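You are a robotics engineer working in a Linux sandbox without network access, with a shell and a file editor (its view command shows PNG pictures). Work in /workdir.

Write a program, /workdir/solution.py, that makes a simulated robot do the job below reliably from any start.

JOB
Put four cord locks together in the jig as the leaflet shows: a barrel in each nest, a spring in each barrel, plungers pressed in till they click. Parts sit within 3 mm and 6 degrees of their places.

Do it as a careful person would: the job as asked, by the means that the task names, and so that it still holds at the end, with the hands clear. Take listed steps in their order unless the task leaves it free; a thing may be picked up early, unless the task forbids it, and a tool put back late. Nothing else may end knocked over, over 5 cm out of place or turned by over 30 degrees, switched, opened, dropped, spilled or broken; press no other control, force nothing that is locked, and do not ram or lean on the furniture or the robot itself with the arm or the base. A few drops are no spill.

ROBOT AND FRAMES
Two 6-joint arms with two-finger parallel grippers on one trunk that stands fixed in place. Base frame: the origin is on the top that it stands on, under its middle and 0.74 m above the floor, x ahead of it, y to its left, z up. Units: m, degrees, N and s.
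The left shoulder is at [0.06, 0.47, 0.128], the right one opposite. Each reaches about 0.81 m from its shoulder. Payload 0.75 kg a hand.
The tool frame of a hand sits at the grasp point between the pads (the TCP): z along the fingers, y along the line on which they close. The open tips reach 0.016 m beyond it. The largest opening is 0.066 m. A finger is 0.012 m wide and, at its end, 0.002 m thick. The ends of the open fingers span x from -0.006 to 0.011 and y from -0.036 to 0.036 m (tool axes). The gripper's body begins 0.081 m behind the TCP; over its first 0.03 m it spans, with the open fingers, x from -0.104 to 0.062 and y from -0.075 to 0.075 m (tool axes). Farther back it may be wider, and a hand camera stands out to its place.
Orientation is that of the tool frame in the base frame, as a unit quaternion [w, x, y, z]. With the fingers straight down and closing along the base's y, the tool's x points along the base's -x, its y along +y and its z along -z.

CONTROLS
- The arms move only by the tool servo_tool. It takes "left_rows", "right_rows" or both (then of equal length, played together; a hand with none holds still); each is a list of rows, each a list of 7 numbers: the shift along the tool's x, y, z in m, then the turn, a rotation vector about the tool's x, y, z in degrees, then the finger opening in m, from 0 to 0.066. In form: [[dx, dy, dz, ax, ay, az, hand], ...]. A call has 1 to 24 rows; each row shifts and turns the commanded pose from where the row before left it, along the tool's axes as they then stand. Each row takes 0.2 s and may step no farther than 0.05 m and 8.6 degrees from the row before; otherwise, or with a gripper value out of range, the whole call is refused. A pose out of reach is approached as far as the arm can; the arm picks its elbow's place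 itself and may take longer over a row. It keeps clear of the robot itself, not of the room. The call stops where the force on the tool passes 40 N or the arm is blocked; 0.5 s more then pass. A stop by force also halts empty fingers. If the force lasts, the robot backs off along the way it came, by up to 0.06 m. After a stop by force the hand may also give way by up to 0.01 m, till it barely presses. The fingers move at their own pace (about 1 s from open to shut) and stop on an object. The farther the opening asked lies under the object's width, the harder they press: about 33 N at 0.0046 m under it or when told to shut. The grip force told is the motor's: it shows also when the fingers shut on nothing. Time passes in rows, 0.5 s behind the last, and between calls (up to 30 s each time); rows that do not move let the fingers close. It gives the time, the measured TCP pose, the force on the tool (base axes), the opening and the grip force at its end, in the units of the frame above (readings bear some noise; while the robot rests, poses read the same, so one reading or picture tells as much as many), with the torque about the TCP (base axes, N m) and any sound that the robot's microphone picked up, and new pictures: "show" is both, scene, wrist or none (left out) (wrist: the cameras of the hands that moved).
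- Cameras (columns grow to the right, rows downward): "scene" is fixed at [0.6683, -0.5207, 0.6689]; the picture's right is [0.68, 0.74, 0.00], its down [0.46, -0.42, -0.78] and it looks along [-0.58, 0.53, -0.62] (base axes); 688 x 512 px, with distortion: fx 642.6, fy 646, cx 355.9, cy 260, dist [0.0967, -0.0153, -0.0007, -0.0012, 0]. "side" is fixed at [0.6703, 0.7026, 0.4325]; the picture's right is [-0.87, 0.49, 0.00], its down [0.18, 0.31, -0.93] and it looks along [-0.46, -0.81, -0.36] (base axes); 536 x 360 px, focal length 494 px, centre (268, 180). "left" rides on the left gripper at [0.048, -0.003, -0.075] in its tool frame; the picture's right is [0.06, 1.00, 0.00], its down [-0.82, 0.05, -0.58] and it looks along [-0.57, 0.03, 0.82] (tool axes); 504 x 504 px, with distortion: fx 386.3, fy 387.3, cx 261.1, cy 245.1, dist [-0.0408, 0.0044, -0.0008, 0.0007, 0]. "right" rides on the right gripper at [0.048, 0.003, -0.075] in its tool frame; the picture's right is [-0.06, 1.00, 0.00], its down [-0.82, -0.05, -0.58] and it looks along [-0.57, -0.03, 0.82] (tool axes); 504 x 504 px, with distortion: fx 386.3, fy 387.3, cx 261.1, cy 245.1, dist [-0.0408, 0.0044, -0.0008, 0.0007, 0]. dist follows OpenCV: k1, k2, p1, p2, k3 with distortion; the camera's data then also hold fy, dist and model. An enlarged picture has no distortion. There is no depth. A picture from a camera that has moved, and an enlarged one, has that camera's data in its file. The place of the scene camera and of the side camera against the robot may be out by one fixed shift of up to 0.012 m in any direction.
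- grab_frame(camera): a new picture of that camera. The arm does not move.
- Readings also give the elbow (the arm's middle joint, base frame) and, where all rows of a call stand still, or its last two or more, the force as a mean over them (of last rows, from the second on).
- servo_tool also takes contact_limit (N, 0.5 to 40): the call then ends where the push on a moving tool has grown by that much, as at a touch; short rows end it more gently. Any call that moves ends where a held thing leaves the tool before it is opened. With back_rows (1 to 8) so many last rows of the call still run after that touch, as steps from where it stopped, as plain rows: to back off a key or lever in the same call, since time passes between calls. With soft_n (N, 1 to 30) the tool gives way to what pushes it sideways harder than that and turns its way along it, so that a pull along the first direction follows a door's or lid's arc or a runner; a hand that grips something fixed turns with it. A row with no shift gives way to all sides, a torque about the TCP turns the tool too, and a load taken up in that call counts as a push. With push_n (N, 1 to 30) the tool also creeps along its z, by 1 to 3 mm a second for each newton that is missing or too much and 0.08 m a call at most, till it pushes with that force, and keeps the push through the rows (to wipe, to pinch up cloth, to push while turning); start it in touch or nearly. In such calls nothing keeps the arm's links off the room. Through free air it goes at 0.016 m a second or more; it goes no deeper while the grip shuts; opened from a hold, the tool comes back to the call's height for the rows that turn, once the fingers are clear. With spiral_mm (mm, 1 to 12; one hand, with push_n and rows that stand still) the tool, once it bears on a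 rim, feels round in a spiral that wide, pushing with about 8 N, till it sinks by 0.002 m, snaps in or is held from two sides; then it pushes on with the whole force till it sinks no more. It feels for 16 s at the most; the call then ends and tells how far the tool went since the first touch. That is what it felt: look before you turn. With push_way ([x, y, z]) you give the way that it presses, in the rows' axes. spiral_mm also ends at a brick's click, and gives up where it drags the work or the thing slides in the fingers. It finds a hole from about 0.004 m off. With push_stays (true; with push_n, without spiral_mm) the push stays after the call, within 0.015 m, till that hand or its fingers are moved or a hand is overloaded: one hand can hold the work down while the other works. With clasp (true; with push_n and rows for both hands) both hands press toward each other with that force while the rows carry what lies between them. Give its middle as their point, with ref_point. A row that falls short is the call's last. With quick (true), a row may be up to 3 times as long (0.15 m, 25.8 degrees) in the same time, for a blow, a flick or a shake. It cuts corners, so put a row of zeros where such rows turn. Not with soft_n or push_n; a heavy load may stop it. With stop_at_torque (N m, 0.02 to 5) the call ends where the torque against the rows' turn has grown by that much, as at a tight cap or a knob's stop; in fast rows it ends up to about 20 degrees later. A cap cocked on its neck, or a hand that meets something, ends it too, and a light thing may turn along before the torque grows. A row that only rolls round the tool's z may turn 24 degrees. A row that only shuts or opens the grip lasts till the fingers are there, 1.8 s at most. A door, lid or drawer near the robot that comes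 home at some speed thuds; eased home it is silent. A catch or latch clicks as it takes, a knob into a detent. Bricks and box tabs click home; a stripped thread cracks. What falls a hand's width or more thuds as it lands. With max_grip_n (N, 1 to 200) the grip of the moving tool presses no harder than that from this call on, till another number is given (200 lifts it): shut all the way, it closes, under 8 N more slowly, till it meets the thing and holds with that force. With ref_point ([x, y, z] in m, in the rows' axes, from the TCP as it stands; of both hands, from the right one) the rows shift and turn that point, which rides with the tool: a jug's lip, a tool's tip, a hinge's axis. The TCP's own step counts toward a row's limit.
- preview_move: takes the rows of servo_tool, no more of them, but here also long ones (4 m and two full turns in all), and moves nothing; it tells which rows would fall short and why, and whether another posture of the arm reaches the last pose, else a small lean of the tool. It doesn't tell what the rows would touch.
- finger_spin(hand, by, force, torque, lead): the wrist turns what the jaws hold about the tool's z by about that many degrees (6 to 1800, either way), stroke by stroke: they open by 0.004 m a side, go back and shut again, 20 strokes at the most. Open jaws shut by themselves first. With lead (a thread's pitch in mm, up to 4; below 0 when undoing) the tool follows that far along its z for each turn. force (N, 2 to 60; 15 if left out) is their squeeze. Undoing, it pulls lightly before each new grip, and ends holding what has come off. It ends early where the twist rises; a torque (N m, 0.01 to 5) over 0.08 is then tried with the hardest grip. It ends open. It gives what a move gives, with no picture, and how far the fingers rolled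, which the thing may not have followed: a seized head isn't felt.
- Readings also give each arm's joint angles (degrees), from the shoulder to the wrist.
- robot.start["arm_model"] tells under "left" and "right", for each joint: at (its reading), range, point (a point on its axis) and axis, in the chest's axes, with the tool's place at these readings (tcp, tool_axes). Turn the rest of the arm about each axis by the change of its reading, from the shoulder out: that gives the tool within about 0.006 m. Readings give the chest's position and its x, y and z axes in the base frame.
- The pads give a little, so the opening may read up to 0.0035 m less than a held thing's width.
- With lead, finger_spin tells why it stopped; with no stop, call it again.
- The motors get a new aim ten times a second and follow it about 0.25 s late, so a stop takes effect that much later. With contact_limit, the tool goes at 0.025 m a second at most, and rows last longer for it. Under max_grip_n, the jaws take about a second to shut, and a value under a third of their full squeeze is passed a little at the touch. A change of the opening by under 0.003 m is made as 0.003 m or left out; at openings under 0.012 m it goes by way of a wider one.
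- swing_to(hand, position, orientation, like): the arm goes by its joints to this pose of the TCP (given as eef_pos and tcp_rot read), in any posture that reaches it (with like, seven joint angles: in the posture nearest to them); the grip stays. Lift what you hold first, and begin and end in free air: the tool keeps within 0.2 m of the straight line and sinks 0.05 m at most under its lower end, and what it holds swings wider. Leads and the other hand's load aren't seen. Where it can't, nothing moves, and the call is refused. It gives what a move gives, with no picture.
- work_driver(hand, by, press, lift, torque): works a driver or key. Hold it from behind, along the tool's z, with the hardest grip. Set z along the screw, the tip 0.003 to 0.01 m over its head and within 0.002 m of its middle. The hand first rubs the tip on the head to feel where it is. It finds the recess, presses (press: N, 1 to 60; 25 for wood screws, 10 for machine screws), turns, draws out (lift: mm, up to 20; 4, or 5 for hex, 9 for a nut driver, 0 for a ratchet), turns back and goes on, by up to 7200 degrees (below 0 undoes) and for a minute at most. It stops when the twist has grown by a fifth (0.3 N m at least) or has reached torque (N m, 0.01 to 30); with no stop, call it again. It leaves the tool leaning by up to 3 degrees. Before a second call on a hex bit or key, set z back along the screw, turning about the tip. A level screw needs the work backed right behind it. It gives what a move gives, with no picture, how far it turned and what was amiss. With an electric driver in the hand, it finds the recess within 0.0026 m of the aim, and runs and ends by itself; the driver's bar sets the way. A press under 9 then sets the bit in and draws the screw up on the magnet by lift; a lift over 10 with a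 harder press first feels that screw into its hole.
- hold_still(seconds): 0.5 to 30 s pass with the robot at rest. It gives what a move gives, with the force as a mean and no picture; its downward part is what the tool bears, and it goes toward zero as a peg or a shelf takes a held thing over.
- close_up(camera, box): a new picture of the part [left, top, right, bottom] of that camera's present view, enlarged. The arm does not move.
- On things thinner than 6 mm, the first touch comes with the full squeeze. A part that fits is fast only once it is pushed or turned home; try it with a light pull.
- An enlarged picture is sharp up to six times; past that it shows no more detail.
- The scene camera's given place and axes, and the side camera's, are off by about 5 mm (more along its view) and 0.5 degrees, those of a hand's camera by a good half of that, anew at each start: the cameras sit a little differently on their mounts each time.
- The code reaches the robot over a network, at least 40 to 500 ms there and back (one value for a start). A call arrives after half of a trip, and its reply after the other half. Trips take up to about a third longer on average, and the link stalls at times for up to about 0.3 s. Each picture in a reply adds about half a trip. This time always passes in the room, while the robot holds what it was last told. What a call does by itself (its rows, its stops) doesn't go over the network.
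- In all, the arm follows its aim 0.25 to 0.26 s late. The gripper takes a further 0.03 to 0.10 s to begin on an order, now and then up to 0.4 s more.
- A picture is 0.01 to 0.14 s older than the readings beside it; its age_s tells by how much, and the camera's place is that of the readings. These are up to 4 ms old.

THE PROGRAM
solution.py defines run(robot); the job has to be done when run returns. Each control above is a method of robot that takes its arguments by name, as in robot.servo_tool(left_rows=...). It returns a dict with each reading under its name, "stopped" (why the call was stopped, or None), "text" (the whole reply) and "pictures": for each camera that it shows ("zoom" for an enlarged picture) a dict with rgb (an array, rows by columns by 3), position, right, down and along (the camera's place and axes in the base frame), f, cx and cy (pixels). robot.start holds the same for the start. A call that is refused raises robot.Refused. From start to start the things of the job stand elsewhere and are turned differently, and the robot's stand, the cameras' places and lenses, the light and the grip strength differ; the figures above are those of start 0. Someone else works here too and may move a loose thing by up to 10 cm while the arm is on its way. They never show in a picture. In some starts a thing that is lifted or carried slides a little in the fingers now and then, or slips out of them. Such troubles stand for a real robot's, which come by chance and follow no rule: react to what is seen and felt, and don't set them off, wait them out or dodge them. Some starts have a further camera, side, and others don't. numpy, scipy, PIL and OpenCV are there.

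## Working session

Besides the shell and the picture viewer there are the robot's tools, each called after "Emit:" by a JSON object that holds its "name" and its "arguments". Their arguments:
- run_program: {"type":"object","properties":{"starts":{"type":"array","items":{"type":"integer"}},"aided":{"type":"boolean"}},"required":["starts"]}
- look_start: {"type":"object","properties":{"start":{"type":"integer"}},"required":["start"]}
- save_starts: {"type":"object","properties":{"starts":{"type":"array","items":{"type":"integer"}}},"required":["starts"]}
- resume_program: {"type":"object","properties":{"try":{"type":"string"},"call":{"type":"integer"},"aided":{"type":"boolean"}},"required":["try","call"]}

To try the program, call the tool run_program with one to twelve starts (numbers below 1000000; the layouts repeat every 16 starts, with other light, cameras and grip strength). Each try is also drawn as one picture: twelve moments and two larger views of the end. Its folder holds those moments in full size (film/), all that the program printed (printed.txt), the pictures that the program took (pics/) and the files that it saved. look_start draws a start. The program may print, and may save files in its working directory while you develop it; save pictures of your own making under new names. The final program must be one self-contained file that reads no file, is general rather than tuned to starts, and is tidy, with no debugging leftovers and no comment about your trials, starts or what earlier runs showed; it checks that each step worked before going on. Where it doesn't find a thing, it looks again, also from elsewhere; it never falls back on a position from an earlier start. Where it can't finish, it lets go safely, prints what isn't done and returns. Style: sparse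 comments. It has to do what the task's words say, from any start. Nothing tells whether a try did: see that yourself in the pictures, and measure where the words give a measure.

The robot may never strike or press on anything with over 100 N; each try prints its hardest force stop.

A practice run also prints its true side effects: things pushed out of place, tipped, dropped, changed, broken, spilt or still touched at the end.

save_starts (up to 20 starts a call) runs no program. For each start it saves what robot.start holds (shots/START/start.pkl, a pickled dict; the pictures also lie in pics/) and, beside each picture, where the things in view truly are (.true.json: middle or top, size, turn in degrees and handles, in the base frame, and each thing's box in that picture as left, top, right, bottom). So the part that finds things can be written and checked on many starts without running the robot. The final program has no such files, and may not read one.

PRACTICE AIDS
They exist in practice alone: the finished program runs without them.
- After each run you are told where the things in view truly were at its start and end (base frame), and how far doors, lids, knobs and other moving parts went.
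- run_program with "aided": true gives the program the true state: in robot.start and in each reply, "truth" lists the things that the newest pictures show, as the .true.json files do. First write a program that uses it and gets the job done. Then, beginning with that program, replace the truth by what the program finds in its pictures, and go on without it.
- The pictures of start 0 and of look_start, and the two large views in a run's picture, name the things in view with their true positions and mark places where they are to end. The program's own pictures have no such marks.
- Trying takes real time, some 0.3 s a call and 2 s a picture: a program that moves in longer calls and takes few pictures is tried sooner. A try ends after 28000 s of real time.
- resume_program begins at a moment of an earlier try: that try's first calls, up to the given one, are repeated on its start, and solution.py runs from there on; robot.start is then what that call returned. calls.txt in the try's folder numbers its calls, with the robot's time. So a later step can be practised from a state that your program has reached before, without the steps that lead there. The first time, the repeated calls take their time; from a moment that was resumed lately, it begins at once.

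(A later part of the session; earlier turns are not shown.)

View /workdir/tmp/sc0.png

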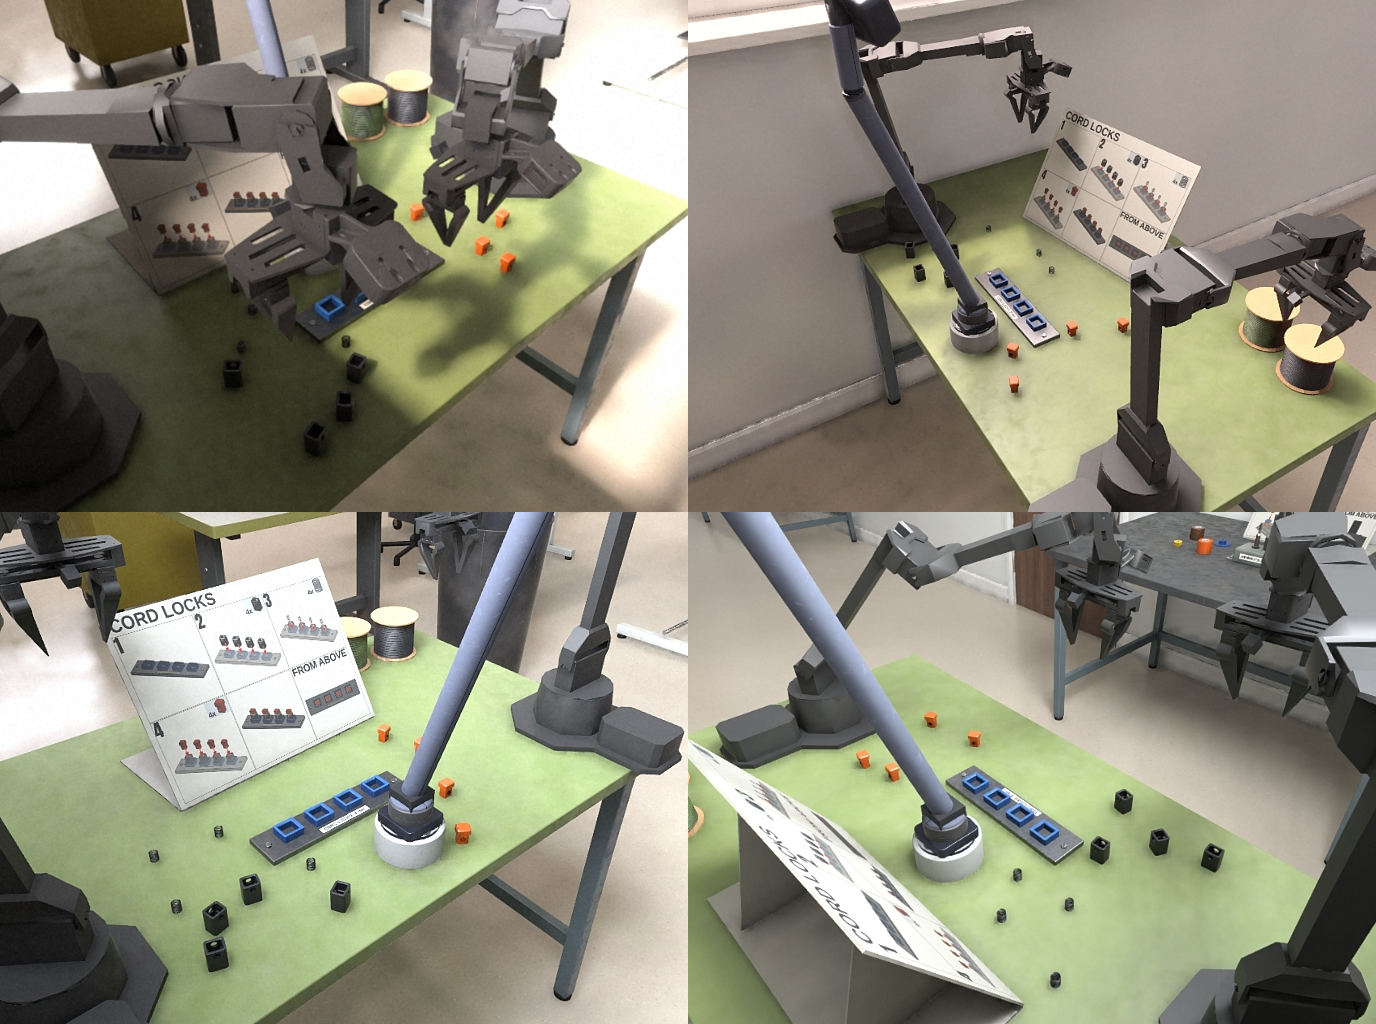

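View /workdir/tmp/sc1.png

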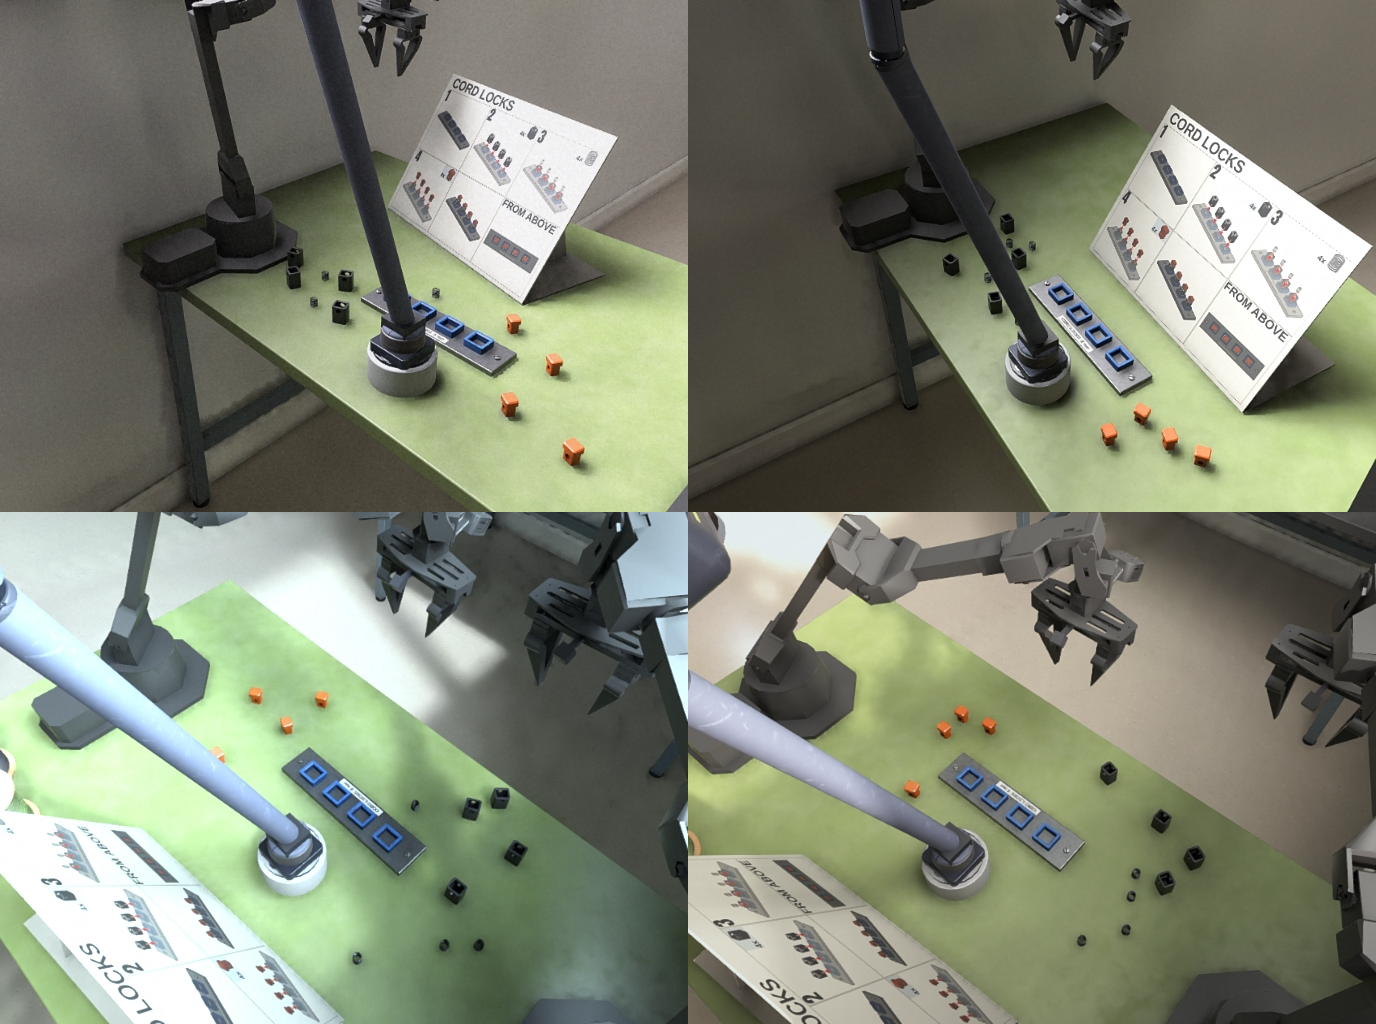

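View /workdir/tmp/sc2.png

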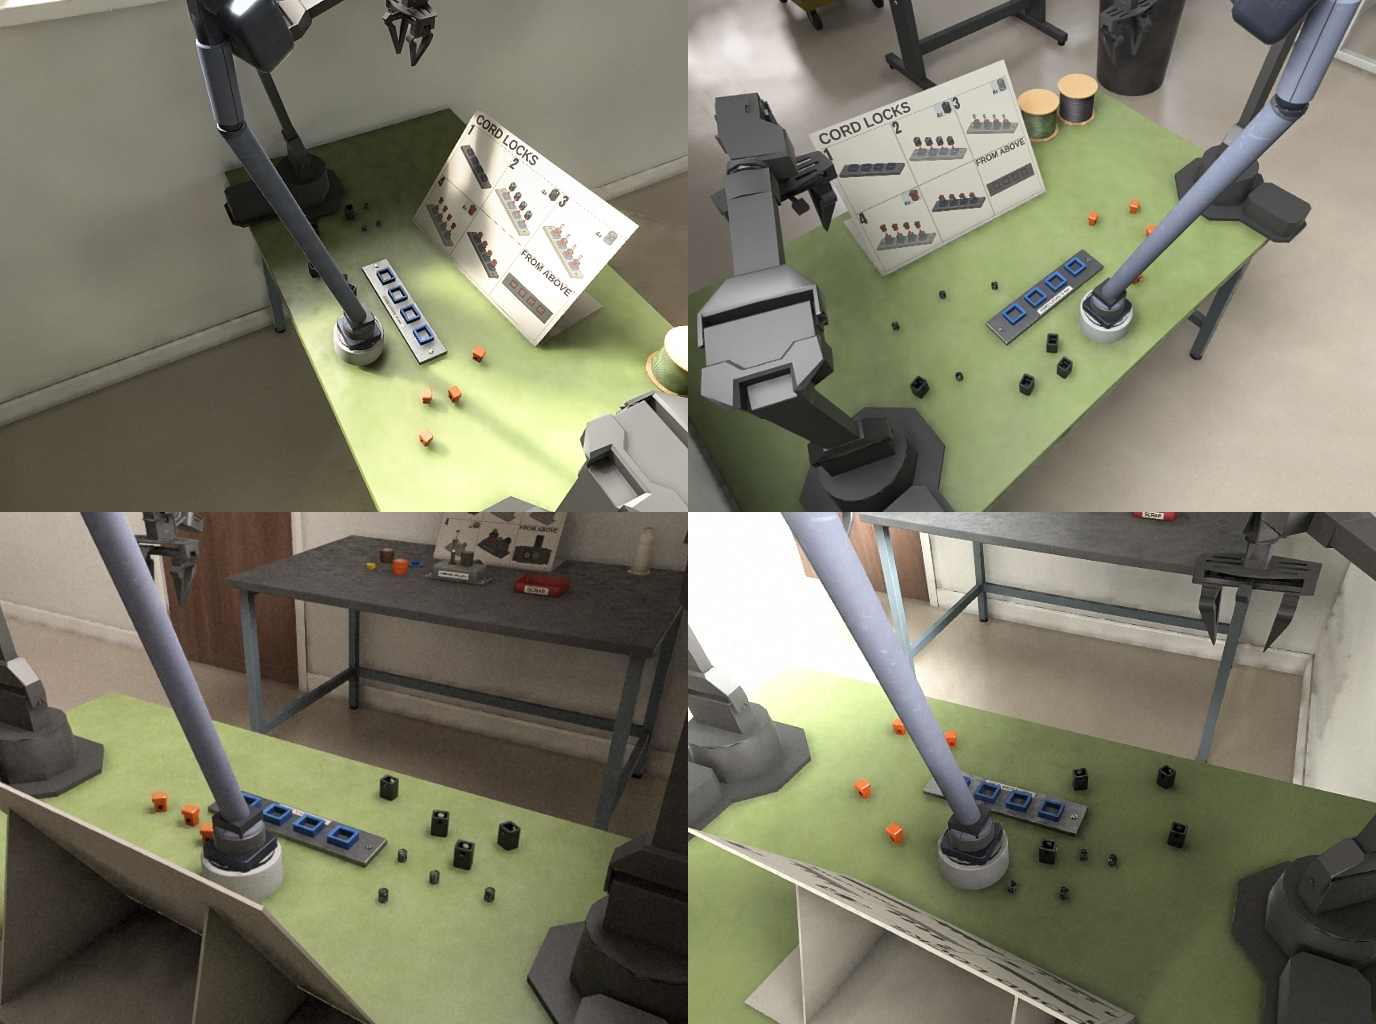

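View /workdir/tmp/sc3.png

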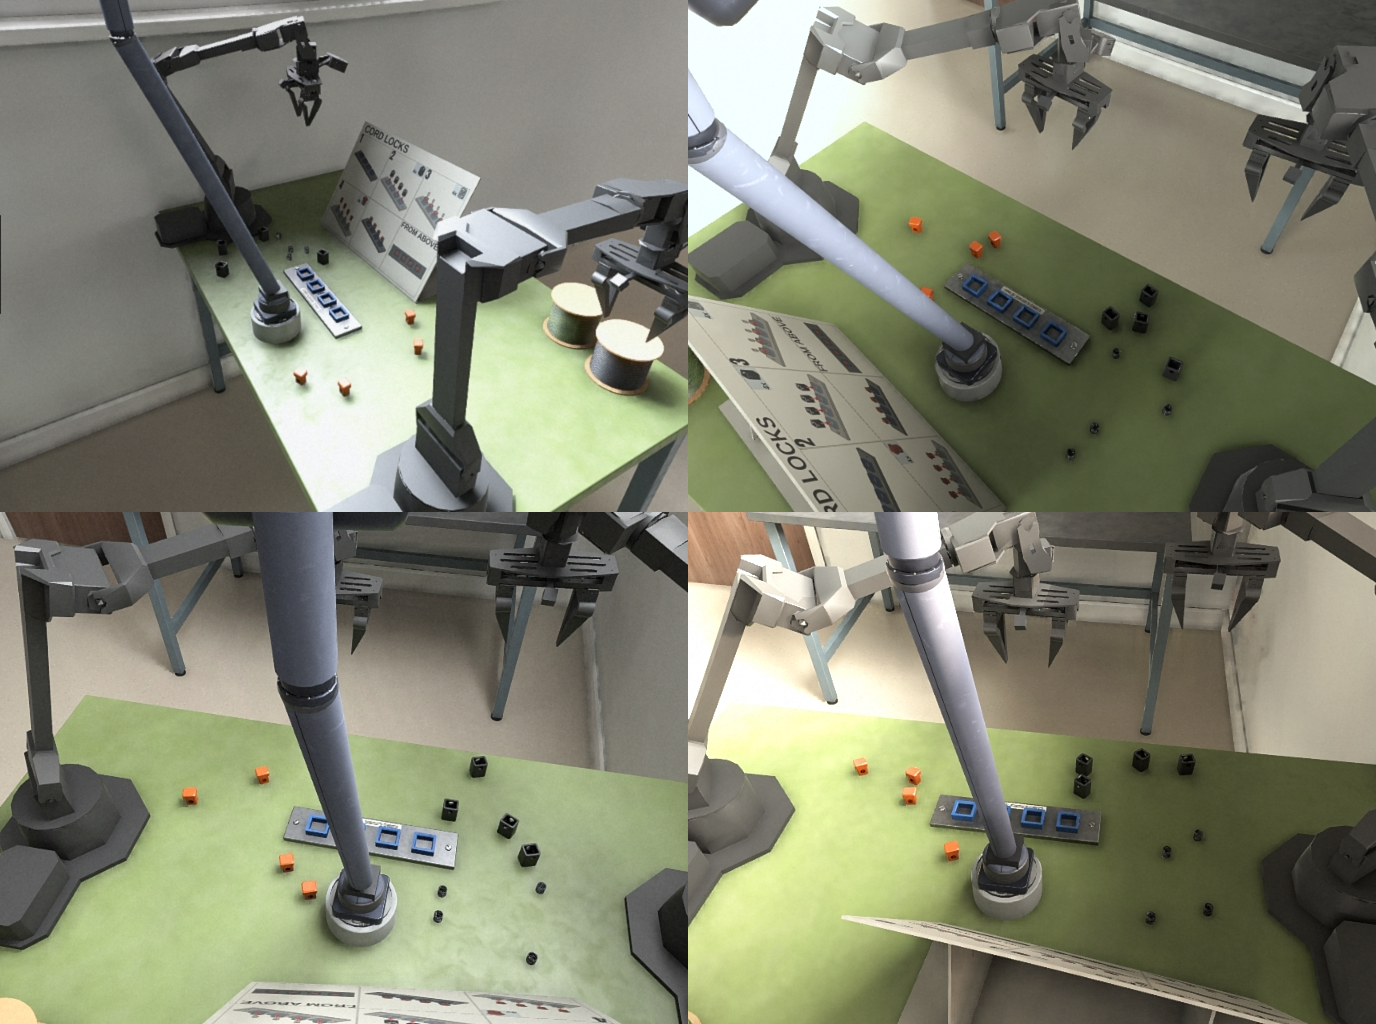

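```bash
cd /workdir; python3 -c "
import pickle,json,numpy as np
np.set_printoptions(precision=3,suppress=True,linewidth=200)
for i in range(16):
    d=pickle.load(open(f'shots/{i}/start.pkl','rb'))
    t=json.load(open(f'shots/{i}/pics/000_scene.true.json'))['things']
    print('==',i,list(d['pictures']),'L',d['left_eef_pos'],'R',d['right_eef_pos'],'chest',d['chest position'],d['chest axes'][0], 'sh',d['arm_model']['left']['point'][1])
    print('  scene',d['pictures']['scene']['position'],d['pictures']['scene']['f'],'side',d['pictures']['side']['position'] if 'side' in d['pictures'] else None)
    for n in sorted(set(x['name'] for x in t)):
        print('  ',n,[(x['centre'][0],x['centre'][1],int(x['yaw'])) for x in t if x['name']==n], set(tuple(x['size']) for x in t if x['name']==n))
"
```

```text
== 0 ['scene', 'right', 'left', 'side'] L [0.2899, 0.013, 0.2146] R [0.3298, -0.2567, 0.2648] chest [0.0001, -0.0, 0.1279] [1.0, 0.0004, 0.0] sh [0.06, 0.47, 0.0]
  scene [ 0.668 -0.521  0.669] 642.6 side [0.67  0.703 0.432]
   cord lock barrel [(0.288, -0.237, 109), (0.276, -0.179, 135), (0.136, -0.252, 48), (0.24, -0.125, 111)] {(0.024, 0.021, 0.032)}
   cord lock plunger [(0.238, 0.206, 92), (0.041, 0.203, 71), (0.183, 0.211, 86), (0.157, 0.299, 94)] {(0.021, 0.018, 0.028)}
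   steel spring [(-0.015, -0.148, 99), (0.188, -0.098, 99), (0.043, -0.157, 91), (0.095, -0.213, 61)] {(0.013, 0.013, 0.016)}
== 1 ['scene', 'right', 'left', 'side'] L [0.3445, 0.3602, 0.2582] R [0.3956, -0.47, 0.2046] chest [-0.0001, 0.0001, 0.1281] [1.0, 0.0, 0.0] sh [0.06, 0.47, 0.0]
  scene [-0.416 -0.966  0.984] 681.0 side [ 1.038 -0.908  0.419]
   cord lock barrel [(-0.001, 0.338, -119), (-0.018, 0.244, -91), (0.031, 0.188, -95), (0.086, 0.277, -112)] {(0.024, 0.021, 0.032)}
   cord lock plunger [(-0.002, -0.17, -114), (0.178, -0.098, -92), (0.276, -0.145, -88), (0.041, -0.09, -58)] {(0.021, 0.018, 0.028)}
   leaflet [(0.447, 0.153, -79)] {(0.42, 0.193, 0.265)}
   shock cord reel [(0.5, -0.43, 30), (0.52, -0.31, 154)] {(0.104, 0.104, 0.086)}
   steel spring [(0.253, 0.102, -75), (0.208, 0.333, -79), (0.264, 0.177, -97)] {(0.013, 0.013, 0.016)}
== 2 ['scene', 'right', 'left', 'side'] L [0.2904, 0.3013, 0.3074] R [0.396, -0.4706, 0.2045] chest [0.0002, -0.0001, 0.128] [1.0, 0.0, 0.0] sh [0.06, 0.47, 0.0]
  scene [-0.504  0.536  0.642] 658.4 side [-0.52  -0.73   0.528]
   cord lock barrel [(-0.006, 0.318, -109), (-0.028, 0.149, -60), (0.043, 0.29, -78), (0.057, 0.23, -106)] {(0.024, 0.021, 0.032)}
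   cord lock plunger [(-0.043, -0.066, -126), (0.05, -0.129, -91), (0.237, -0.164, -71), (0.163, -0.184, -82)] {(0.021, 0.018, 0.028)}
   leaflet [(0.389, 0.012, -86)] {(0.42, 0.193, 0.265)}
   shock cord reel [(0.5, -0.43, 30), (0.52, -0.31, 154)] {(0.104, 0.104, 0.086)}
   steel spring [(0.101, 0.315, -78), (0.053, 0.137, -58), (0.195, 0.199, -68), (0.207, 0.294, -87)] {(0.013, 0.013, 0.016)}
== 3 ['scene', 'right', 'left', 'side'] L [0.3512, 0.0441, 0.2146] R [0.3254, -0.2621, 0.2536] chest [-0.0001, -0.0001, 0.1279] [1.0, 0.0004, 0.0] sh [0.06, 0.47, 0.0]
  scene [-0.31  -0.509  0.613] 551.1 side [0.43  0.819 0.405]
   cord lock barrel [(0.265, -0.283, 96), (0.27, -0.114, 80), (0.235, -0.21, 64), (0.159, -0.159, 97)] {(0.024, 0.021, 0.032)}
   cord lock plunger [(0.21, 0.202, 120), (0.191, 0.314, 121), (0.043, 0.221, 85), (0.027, 0.289, 79)] {(0.021, 0.018, 0.028)}
   steel spring [(0.059, -0.191, 62), (0.044, -0.102, 115), (-0.034, -0.255, 66), (-0.019, -0.14, 70)] {(0.013, 0.013, 0.016)}
== 4 ['scene', 'right', 'left', 'side'] L [0.3693, 0.3863, 0.3073] R [0.3957, -0.4691, 0.2041] chest [-0.0001, 0.0, 0.1278] [1.0, 0.0, 0.0] sh [0.06, 0.47, 0.0]
  scene [-0.591 -0.513  0.656] 681.0 side [-1.19  -1.098  0.565]
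   cord lock barrel [(0.04, 0.293, -113), (0.028, 0.159, -64), (0.087, 0.344, -69), (0.099, 0.221, -58)] {(0.024, 0.021, 0.032)}
   cord lock plunger [(0.203, -0.051, -124), (0.046, -0.153, -121), (0.161, -0.149, -122), (0.032, -0.254, -109)] {(0.021, 0.018, 0.028)}
   leaflet [(0.417, 0.158, -104)] {(0.42, 0.193, 0.265)}
   shock cord reel [(0.5, -0.43, 30), (0.52, -0.31, 154)] {(0.104, 0.104, 0.086)}
   steel spring [(0.024, 0.22, -68), (0.093, 0.269, -64), (0.191, 0.096, -99)] {(0.013, 0.013, 0.016)}
== 5 ['scene', 'right', 'left', 'side'] L [0.2838, 0.3082, 0.3244] R [0.3957, -0.4693, 0.2046] chest [-0.0001, -0.0002, 0.1281] [1.0, 0.0, 0.0] sh [0.06, 0.47, 0.0]
  scene [-0.349 -0.563  0.856] 681.0 side [-0.684 -1.064  0.46 ]
   cord lock barrel [(0.14, 0.339, -92), (0.016, 0.165, -106), (-0.005, 0.29, -74), (0.108, 0.24, -87)] {(0.024, 0.021, 0.032)}
   cord lock plunger [(0.028, -0.147, -101), (0.097, -0.197, -110), (0.089, -0.144, -69), (0.118, -0.241, -51)] {(0.021, 0.018, 0.028)}
   leaflet [(0.328, -0.008, -92)] {(0.42, 0.193, 0.265)}
   shock cord reel [(0.5, -0.43, 30), (0.52, -0.31, 154)] {(0.104, 0.104, 0.086)}
   steel spring [(0.039, 0.234, -116), (0.152, 0.266, -122), (0.12, 0.295, -111)] {(0.013, 0.013, 0.016)}
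== 6 ['scene', 'right', 'left', 'side'] L [0.3435, 0.0869, 0.2147] R [0.306, -0.1776, 0.292] chest [-0.0002, -0.0, 0.1281] [1.0, 0.0, 0.0] sh [0.06, 0.47, 0.0]
  scene [-0.197 -0.334  0.795] 561.7 side [0.705 0.621 0.323]
   cord lock barrel [(0.259, -0.132, 118), (0.307, -0.151, 134), (0.245, -0.226, 96), (0.134, -0.201, 93)] {(0.024, 0.021, 0.032)}
   cord lock plunger [(0.248, 0.205, 117), (0.036, 0.233, 82), (0.162, 0.203, 68), (0.169, 0.295, 123)] {(0.021, 0.018, 0.028)}
   steel spring [(0.1, -0.271, 127), (0.205, -0.062, 82), (-0.032, -0.167, 106), (0.066, -0.239, 55)] {(0.013, 0.013, 0.016)}
== 7 ['scene', 'right', 'left', 'side'] L [0.2904, 0.0015, 0.2147] R [0.3561, -0.3016, 0.2707] chest [-0.0001, -0.0001, 0.128] [1.0, 0.0, 0.0] sh [0.06, 0.47, 0.0]
  scene [-0.205 -0.345  0.852] 591.0 side [0.636 0.63  0.435]
   cord lock barrel [(0.245, -0.272, 63), (0.265, -0.198, 87), (0.182, -0.26, 60), (0.285, -0.079, 76)] {(0.024, 0.021, 0.032)}
   cord lock plunger [(0.051, 0.153, 108), (0.229, 0.144, 97), (0.172, 0.2, 89), (0.217, 0.201, 98)] {(0.021, 0.018, 0.028)}
   steel spring [(0.035, -0.216, 118), (0.169, -0.217, 71), (0.089, -0.256, 119), (0.135, -0.233, 120)] {(0.013, 0.013, 0.016)}
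== 8 ['scene', 'right', 'left', 'side'] L [0.3295, 0.4548, 0.3265] R [0.3956, -0.4705, 0.2045] chest [-0.0, 0.0, 0.1281] [1.0, 0.0, 0.0] sh [0.06, 0.47, 0.0]
  scene [-0.25  -0.543  0.949] 537.1 side [ 0.301 -0.936  0.46 ]
   cord lock barrel [(0.032, 0.321, -99), (-0.012, 0.21, -88), (0.134, 0.342, -96), (0.033, 0.117, -51)] {(0.024, 0.021, 0.032)}
   cord lock plunger [(0.063, -0.162, -115), (0.022, -0.23, -77), (0.112, -0.181, -89), (0.2, -0.129, -62)] {(0.021, 0.018, 0.028)}
   shock cord reel [(0.5, -0.43, 30), (0.52, -0.31, 154)] {(0.104, 0.104, 0.086)}
   steel spring [(0.184, 0.283, -55), (0.041, 0.164, -73), (0.184, 0.352, -72), (0.147, 0.283, -55)] {(0.013, 0.013, 0.016)}
== 9 ['scene', 'right', 'left', 'side'] L [0.3204, 0.3578, 0.2728] R [0.3958, -0.4698, 0.2043] chest [-0.0, 0.0001, 0.1282] [1.0, 0.0, 0.0] sh [0.06, 0.47, 0.0]
  scene [-0.315  0.46   0.885] 522.1 side [-0.903 -0.844  0.484]
   cord lock barrel [(0.124, 0.342, -75), (-0.023, 0.133, -82), (-0.001, 0.204, -69), (0.028, 0.114, -50)] {(0.024, 0.021, 0.032)}
   cord lock plunger [(0.193, -0.171, -69), (0.078, -0.235, -114), (0.022, -0.116, -104), (0.154, -0.266, -63)] {(0.021, 0.018, 0.028)}
   leaflet [(0.454, 0.037, -96)] {(0.42, 0.193, 0.265)}
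   shock cord reel [(0.5, -0.43, 30), (0.52, -0.31, 154)] {(0.104, 0.104, 0.086)}
   steel spring [(0.097, 0.279, -114), (0.261, 0.195, -126), (0.263, 0.303, -53), (0.207, 0.105, -77)] {(0.013, 0.013, 0.016)}
== 10 ['scene', 'right', 'left', 'side'] L [0.3954, 0.4707, 0.2045] R [0.3847, -0.4563, 0.3114] chest [-0.0, 0.0, 0.1279] [1.0, 0.0004, 0.0] sh [0.06, 0.47, 0.0]
  scene [-0.536 -0.47   0.57 ] 681.0 side [0.408 0.287 1.067]
   cord lock barrel [(0.244, -0.269, 59), (0.274, -0.068, 84), (0.224, -0.176, 108), (0.172, -0.233, 98)] {(0.024, 0.021, 0.032)}
   cord lock plunger [(0.064, 0.144, 94), (0.069, 0.208, 126), (0.041, 0.091, 115), (0.227, 0.245, 69)] {(0.021, 0.018, 0.028)}
   steel spring [(0.119, -0.215, 62), (0.139, -0.159, 67), (0.123, -0.287, 56), (0.055, -0.175, 99)] {(0.013, 0.013, 0.016)}
== 11 ['scene', 'right', 'left', 'side'] L [0.3967, 0.4704, 0.2627] R [0.3078, -0.2837, 0.2681] chest [-0.0003, -0.0001, 0.1278] [1.0, 0.0, 0.0] sh [0.06, 0.47, 0.0]
  scene [-0.475 -0.287  0.678] 565.4 side [0.479 0.118 1.052]
   cord lock barrel [(0.268, -0.228, 61), (0.21, -0.094, 120), (0.147, -0.271, 87), (0.045, -0.099, 97)] {(0.024, 0.021, 0.032)}
   cord lock plunger [(0.061, 0.232, 70), (0.227, 0.159, 117), (-0.004, 0.131, 71), (0.226, 0.264, 100)] {(0.021, 0.018, 0.028)}
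   steel spring [(0.065, -0.149, 65), (0.07, -0.191, 64), (-0.01, -0.144, 66), (-0.026, -0.071, 107)] {(0.013, 0.013, 0.016)}
== 12 ['scene', 'right', 'left', 'side'] L [0.2628, 0.3899, 0.2925] R [0.3961, -0.4693, 0.2045] chest [-0.0, 0.0001, 0.1279] [1.0, 0.0, 0.0] sh [0.06, 0.47, 0.0]
  scene [-0.256 -0.789  0.72 ] 510.7 side [ 0.859 -1.087  0.381]
   cord lock barrel [(-0.009, 0.332, -104), (-0.039, 0.239, -55), (0.105, 0.343, -78), (0.193, 0.168, -71)] {(0.024, 0.021, 0.032)}
   cord lock plunger [(-0.019, -0.162, -63), (0.213, -0.206, -122), (0.25, -0.125, -100), (0.038, -0.225, -86)] {(0.021, 0.018, 0.028)}
   leaflet [(0.378, 0.134, -86)] {(0.42, 0.193, 0.265)}
   shock cord reel [(0.5, -0.43, 30), (0.52, -0.31, 154)] {(0.104, 0.104, 0.086)}
   steel spring [(0.124, 0.221, -96), (0.176, 0.229, -113), (0.142, 0.329, -93), (0.142, 0.253, -96)] {(0.013, 0.013, 0.016)}
== 13 ['scene', 'right', 'left', 'side'] L [0.3482, 0.0664, 0.2149] R [0.3748, -0.2861, 0.2453] chest [-0.0002, 0.0001, 0.128] [1.0, 0.0004, 0.0] sh [0.06, 0.47, 0.0]
  scene [-0.251 -0.326  0.78 ] 533.5 side [0.783 0.561 0.354]
   cord lock barrel [(0.284, -0.167, 82), (0.206, -0.136, 75), (0.182, -0.263, 99), (0.228, -0.182, 111)] {(0.024, 0.021, 0.032)}
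   cord lock plunger [(0.062, 0.15, 106), (0.172, 0.279, 111), (0.231, 0.133, 74), (0.191, 0.145, 88)] {(0.021, 0.018, 0.028)}
   steel spring [(-0.017, -0.203, 123), (0.159, -0.175, 55), (0.122, -0.286, 114), (0.034, -0.211, 58)] {(0.013, 0.013, 0.016)}
== 14 ['scene', 'right', 'left', 'side'] L [0.3359, 0.1137, 0.2157] R [0.3095, -0.1731, 0.2904] chest [0.0001, 0.0, 0.128] [1.0, 0.0, 0.0] sh [0.06, 0.47, 0.0]
  scene [-0.393 -0.073  0.776] 586.2 side [ 0.832 -0.418  0.331]
   cord lock barrel [(0.199, -0.107, 91), (0.3, -0.146, 110), (0.138, -0.232, 110), (0.186, -0.199, 61)] {(0.024, 0.021, 0.032)}
   cord lock plunger [(0.052, 0.124, 111), (0.143, 0.314, 105), (0.014, 0.079, 111), (0.21, 0.212, 123)] {(0.021, 0.018, 0.028)}
   steel spring [(-0.02, -0.238, 105), (0.014, -0.109, 91), (0.055, -0.111, 79), (0.091, -0.251, 85)] {(0.013, 0.013, 0.016)}
== 15 ['scene', 'right', 'left', 'side'] L [0.2895, 0.018, 0.2151] R [0.3354, -0.2496, 0.267] chest [0.0001, -0.0001, 0.128] [1.0, 0.0004, 0.0] sh [0.06, 0.47, 0.0]
  scene [-0.464 -0.12   0.733] 586.5 side [0.446 0.002 1.036]
   cord lock barrel [(0.284, -0.261, 104), (0.207, -0.089, 60), (0.284, -0.184, 47), (0.257, -0.087, 61)] {(0.024, 0.021, 0.032)}
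   cord lock plunger [(0.046, 0.094, 115), (0.2, 0.293, 121), (0.191, 0.198, 71), (0.146, 0.19, 100)] {(0.021, 0.018, 0.028)}
   steel spring [(0.137, -0.277, 125), (0.097, -0.229, 98), (0.005, -0.285, 60), (-0.02, -0.206, 92)] {(0.013, 0.013, 0.016)}
```

```bash
cd /workdir; cat > solution.py <<'EOF'
import numpy as np
def run(robot):
    for box in ([100,40,380,310],[110,110,230,200],[190,80,290,180],[255,55,355,150],[140,190,260,300],[220,160,320,250],[280,130,380,220],
                [240,245,410,365],[190,350,280,470],[370,205,480,340],[290,335,360,410]):
        r=robot.close_up(camera='scene',box=box)
        p=r['pictures']['zoom']
        print(box,p['rgb'].shape,{k:v for k,v in p.items() if k!='rgb'})
    print(r['text'])
    print([m for m in dir(robot) if not m.startswith('_')])
EOF
```

```text
(no output)
```

Emit:
{"name": "run_program", "arguments": {"starts": [2], "aided": true}}

```text
start 2: the program ran to its end; ended at 2 s after 11 calls; force stops 0; side effects: none; picture: runs/002_start2/film.png
truly, at the start (base frame, m): cord lock barrel middle [-0.006, 0.318, 0.016], turned -109.0 degrees; steel spring middle [0.101, 0.315, 0.008], turned -78.0 degrees; cord lock barrel middle [-0.028, 0.149, 0.016], turned -60.0 degrees; steel spring middle [0.053, 0.137, 0.008], turned -58.0 degrees; cord lock barrel middle [0.043, 0.29, 0.016], turned -78.0 degrees; steel spring middle [0.195, 0.199, 0.008], turned -68.0 degrees; cord lock barrel middle [0.057, 0.23, 0.016], turned -106.0 degrees; steel spring middle [0.207, 0.294, 0.008], turned -87.0 degrees; cord lock plunger middle [-0.043, -0.066, 0.014], turned -126.0 degrees; cord lock plunger middle [0.05, -0.129, 0.014], turned -91.0 degrees; cord lock plunger middle [0.237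, -0.164, 0.014], turned -71.0 degrees; cord lock plunger middle [0.163, -0.184, 0.014], turned -82.0 degrees; shock cord reel middle [0.5, -0.43, 0.043], turned 30.0 degrees; shock cord reel middle [0.52, -0.31, 0.043], turned 154.0 degrees; leaflet middle [0.389, 0.012, 0.133], turned -86.0 degrees
truly, at the end (base frame, m): cord lock barrel middle [-0.006, 0.318, 0.016], turned -109.0 degrees; steel spring middle [0.101, 0.315, 0.008], turned -78.0 degrees; cord lock barrel middle [-0.028, 0.149, 0.016], turned -60.0 degrees; steel spring middle [0.053, 0.137, 0.008], turned -58.0 degrees; cord lock barrel middle [0.043, 0.29, 0.016], turned -78.0 degrees; steel spring middle [0.195, 0.199, 0.008], turned -68.0 degrees; cord lock barrel middle [0.057, 0.23, 0.016], turned -106.0 degrees; steel spring middle [0.207, 0.294, 0.008], turned -87.0 degrees; cord lock plunger middle [-0.043, -0.066, 0.014], turned -126.0 degrees; cord lock plunger middle [0.05, -0.129, 0.014], turned -91.0 degrees; cord lock plunger middle [0.237, -0.164, 0.014], turned -71.0 degrees; cord lock plunger middle [0.163, -0.184, 0.014], turned -82.0 degrees; shock cord reel middle [0.5, -0.43, 0.043], turned 30.0 degrees; shock cord reel middle [0.52, -0.31, 0.043], turned 154.0 degrees; leaflet middle [0.389, 0.012, 0.133], turned -86.0 degrees
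0, 688, 3) {'position': array([-0.5037,  0.5365,  0.6423]), 'right': array([-0.6483, -0.7614,  0.    ]), 'down': array([-0.4315,  0.3674, -0.8239]), 'along': array([ 0.6273, -0.5341, -0.5667]), 'f': 3403.4, 'cx': 937.6, 'cy': 917.6, 'age_s': 0.053}
[255, 55, 355, 150] (510, 688, 3) {'position': array([-0.5037,  0.5365,  0.6423]), 'right': array([-0.6483, -0.7614,  0.    ]), 'down': array([-0.4315,  0.3674, -0.8239]), 'along': array([ 0.6273, -0.5341, -0.5667]), 'f': 3600.5, 'cx': 620.3, 'cy': 1104.6, 'age_s': 0.04}
[140, 190, 260, 300] (510, 688, 3) {'position': array([-0.5037,  0.5365,  0.6423]), 'right': array([-0.6483, -0.7614,  0.    ]), 'down': array([-0.4315,  0.3674, -0.8239]), 'along': array([ 0.6273, -0.5341, -0.5667]), 'f': 3076.6, 'cx': 1066.0, 'cy': 324.0, 'age_s': 0.037}
[220, 160, 320, 250] (510, 688, 3) {'position': array([-0.5037,  0.5365,  0.6423]), 'right': array([-0.6483, -0.7614,  0.    ]), 'down': array([-0.4315,  0.3674, -0.8239]), 'along': array([ 0.6273, -0.5341, -0.5667]), 'f': 3759.6, 'cx': 832.1, 'cy': 566.1, 'age_s': 0.024}
[280, 130, 380, 220] (510, 688, 3) {'position': array([-0.5037,  0.5365,  0.6423]), 'right': array([-0.6483, -0.7614,  0.    ]), 'down': array([-0.4315,  0.3674, -0.8239]), 'along': array([ 0.6273, -0.5341, -0.5667]), 'f': 3766.5, 'cx': 491.6, 'cy': 736.7, 'age_s': 0.045}
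[240, 245, 410, 365] (510, 688, 3) {'position': array([-0.5037,  0.5365,  0.6423]), 'right': array([-0.6483, -0.7614,  0.    ]), 'down': array([-0.4315,  0.3674, -0.8239]), 'along': array([ 0.6273, -0.5341, -0.5667]), 'f': 2671.6, 'cx': 468.6, 'cy': 73.5, 'age_s': 0.032}
[190, 350, 280, 470] (510, 688, 3) {'position': array([-0.5037,  0.5365,  0.6423]), 'right': array([-0.6483, -0.7614,  0.    ]), 'down': array([-0.4315,  0.3674, -0.8239]), 'along': array([ 0.6273, -0.5341, -0.5667]), 'f': 2845.4, 'cx': 861.3, 'cy': -384.1, 'age_s': 0.042}
[370, 205, 480, 340] (510, 688, 3) {'position': array([-0.5037,  0.5365,  0.6423]), 'right': array([-0.6483, -0.7614,  0.    ]), 'down': array([-0.4315,  0.3674, -0.8239]), 'along': array([ 0.6273, -0.5341, -0.5667]), 'f': 2500.4, 'cx': 82.1, 'cy': 207.6, 'age_s': 0.049}
[290, 335, 360, 410] (510, 688, 3) {'position': array([-0.5037,  0.5365,  0.6423]), 'right': array([-0.6483, -0.7614,  0.    ]), 'down': array([-0.4315,  0.3674, -0.8239]), 'along': array([ 0.6273, -0.5341, -0.5667]), 'f': 4527.9, 'cx': 555.8, 'cy': -512.0, 'age_s': 0.026}
6.88 times; it has an f, cx and cy of its own
['Refused', 'start']
```

```bash
cd /workdir; ls -R runs/002_start2 | head -60; cat runs/002_start2/calls.txt; tail -5 runs/002_start2/printed.txt; cat > mont.py <<'EOF'
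import sys,cv2,numpy as np
def mont(files,out,cols=3,w=None):
    ims=[cv2.imread(f) if isinstance(f,str) else f for f in files]
    W=w or max(i.shape[1] for i in ims)
    ims=[cv2.resize(i,(W,int(i.shape[0]*W/i.shape[1])),interpolation=cv2.INTER_AREA if i.shape[1]>W else cv2.INTER_CUBIC) for i in ims]
    H=max(i.shape[0] for i in ims)
    ims=[np.pad(i,((0,H-i.shape[0]),(0,0),(0,0))) for i in ims]
    while len(ims)%cols: ims.append(np.zeros_like(ims[0]))
    cv2.imwrite(out,np.vstack([np.hstack(ims[k:k+cols]) for k in range(0,len(ims),cols)]))
if __name__=='__main__':
    mont(sys.argv[4:],sys.argv[1],int(sys.argv[2]),int(sys.argv[3]) or None)
EOF
P=runs/002_start2/pics; python3 mont.py tmp/a.png 3 560 $(ls $P/*zoom*.png | sed -n 2,7p);  python3 mont.py tmp/b.png 2 0 $(ls $P/*zoom*.png | sed -n 8,11p)
```

```text
runs/002_start2:
calls.txt
film
film.png
pics
printed.txt
solution.py

runs/002_start2/film:
00_0s.png
01_0s.png
02_0s.png
03_0s.png
04_0s.png
05_0s.png
06_2s.png
07_2s.png
08_2s.png
09_2s.png
10_2s.png
11_2s.png

runs/002_start2/pics:
000_left.json
000_left.png
000_right.json
000_right.png
000_scene.json
000_scene.png
000_side.json
000_side.png
001_zoom.json
001_zoom.png
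002_zoom.json
002_zoom.png
003_zoom.json
003_zoom.png
004_zoom.json
004_zoom.png
005_zoom.json
005_zoom.png
006_zoom.json
006_zoom.png
007_zoom.json
007_zoom.png
008_zoom.json
008_zoom.png
009_zoom.json
009_zoom.png
010_zoom.json
010_zoom.png
011_zoom.json
011_zoom.png
1 0.1 s close_up
2 0.4 s close_up
3 0.6 s close_up
4 0.8 s close_up
5 1.0 s close_up
6 1.3 s close_up
7 1.5 s close_up
8 1.7 s close_up
9 1.9 s close_up
10 2.1 s close_up
11 2.4 s close_up
[190, 350, 280, 470] (510, 688, 3) {'position': array([-0.5037,  0.5365,  0.6423]), 'right': array([-0.6483, -0.7614,  0.    ]), 'down': array([-0.4315,  0.3674, -0.8239]), 'along': array([ 0.6273, -0.5341, -0.5667]), 'f': 2845.4, 'cx': 861.3, 'cy': -384.1, 'age_s': 0.042}
[370, 205, 480, 340] (510, 688, 3) {'position': array([-0.5037,  0.5365,  0.6423]), 'right': array([-0.6483, -0.7614,  0.    ]), 'down': array([-0.4315,  0.3674, -0.8239]), 'along': array([ 0.6273, -0.5341, -0.5667]), 'f': 2500.4, 'cx': 82.1, 'cy': 207.6, 'age_s': 0.049}
[290, 335, 360, 410] (510, 688, 3) {'position': array([-0.5037,  0.5365,  0.6423]), 'right': array([-0.6483, -0.7614,  0.    ]), 'down': array([-0.4315,  0.3674, -0.8239]), 'along': array([ 0.6273, -0.5341, -0.5667]), 'f': 4527.9, 'cx': 555.8, 'cy': -512.0, 'age_s': 0.026}
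6.88 times; it has an f, cx and cy of its own
['Refused', 'start']
```

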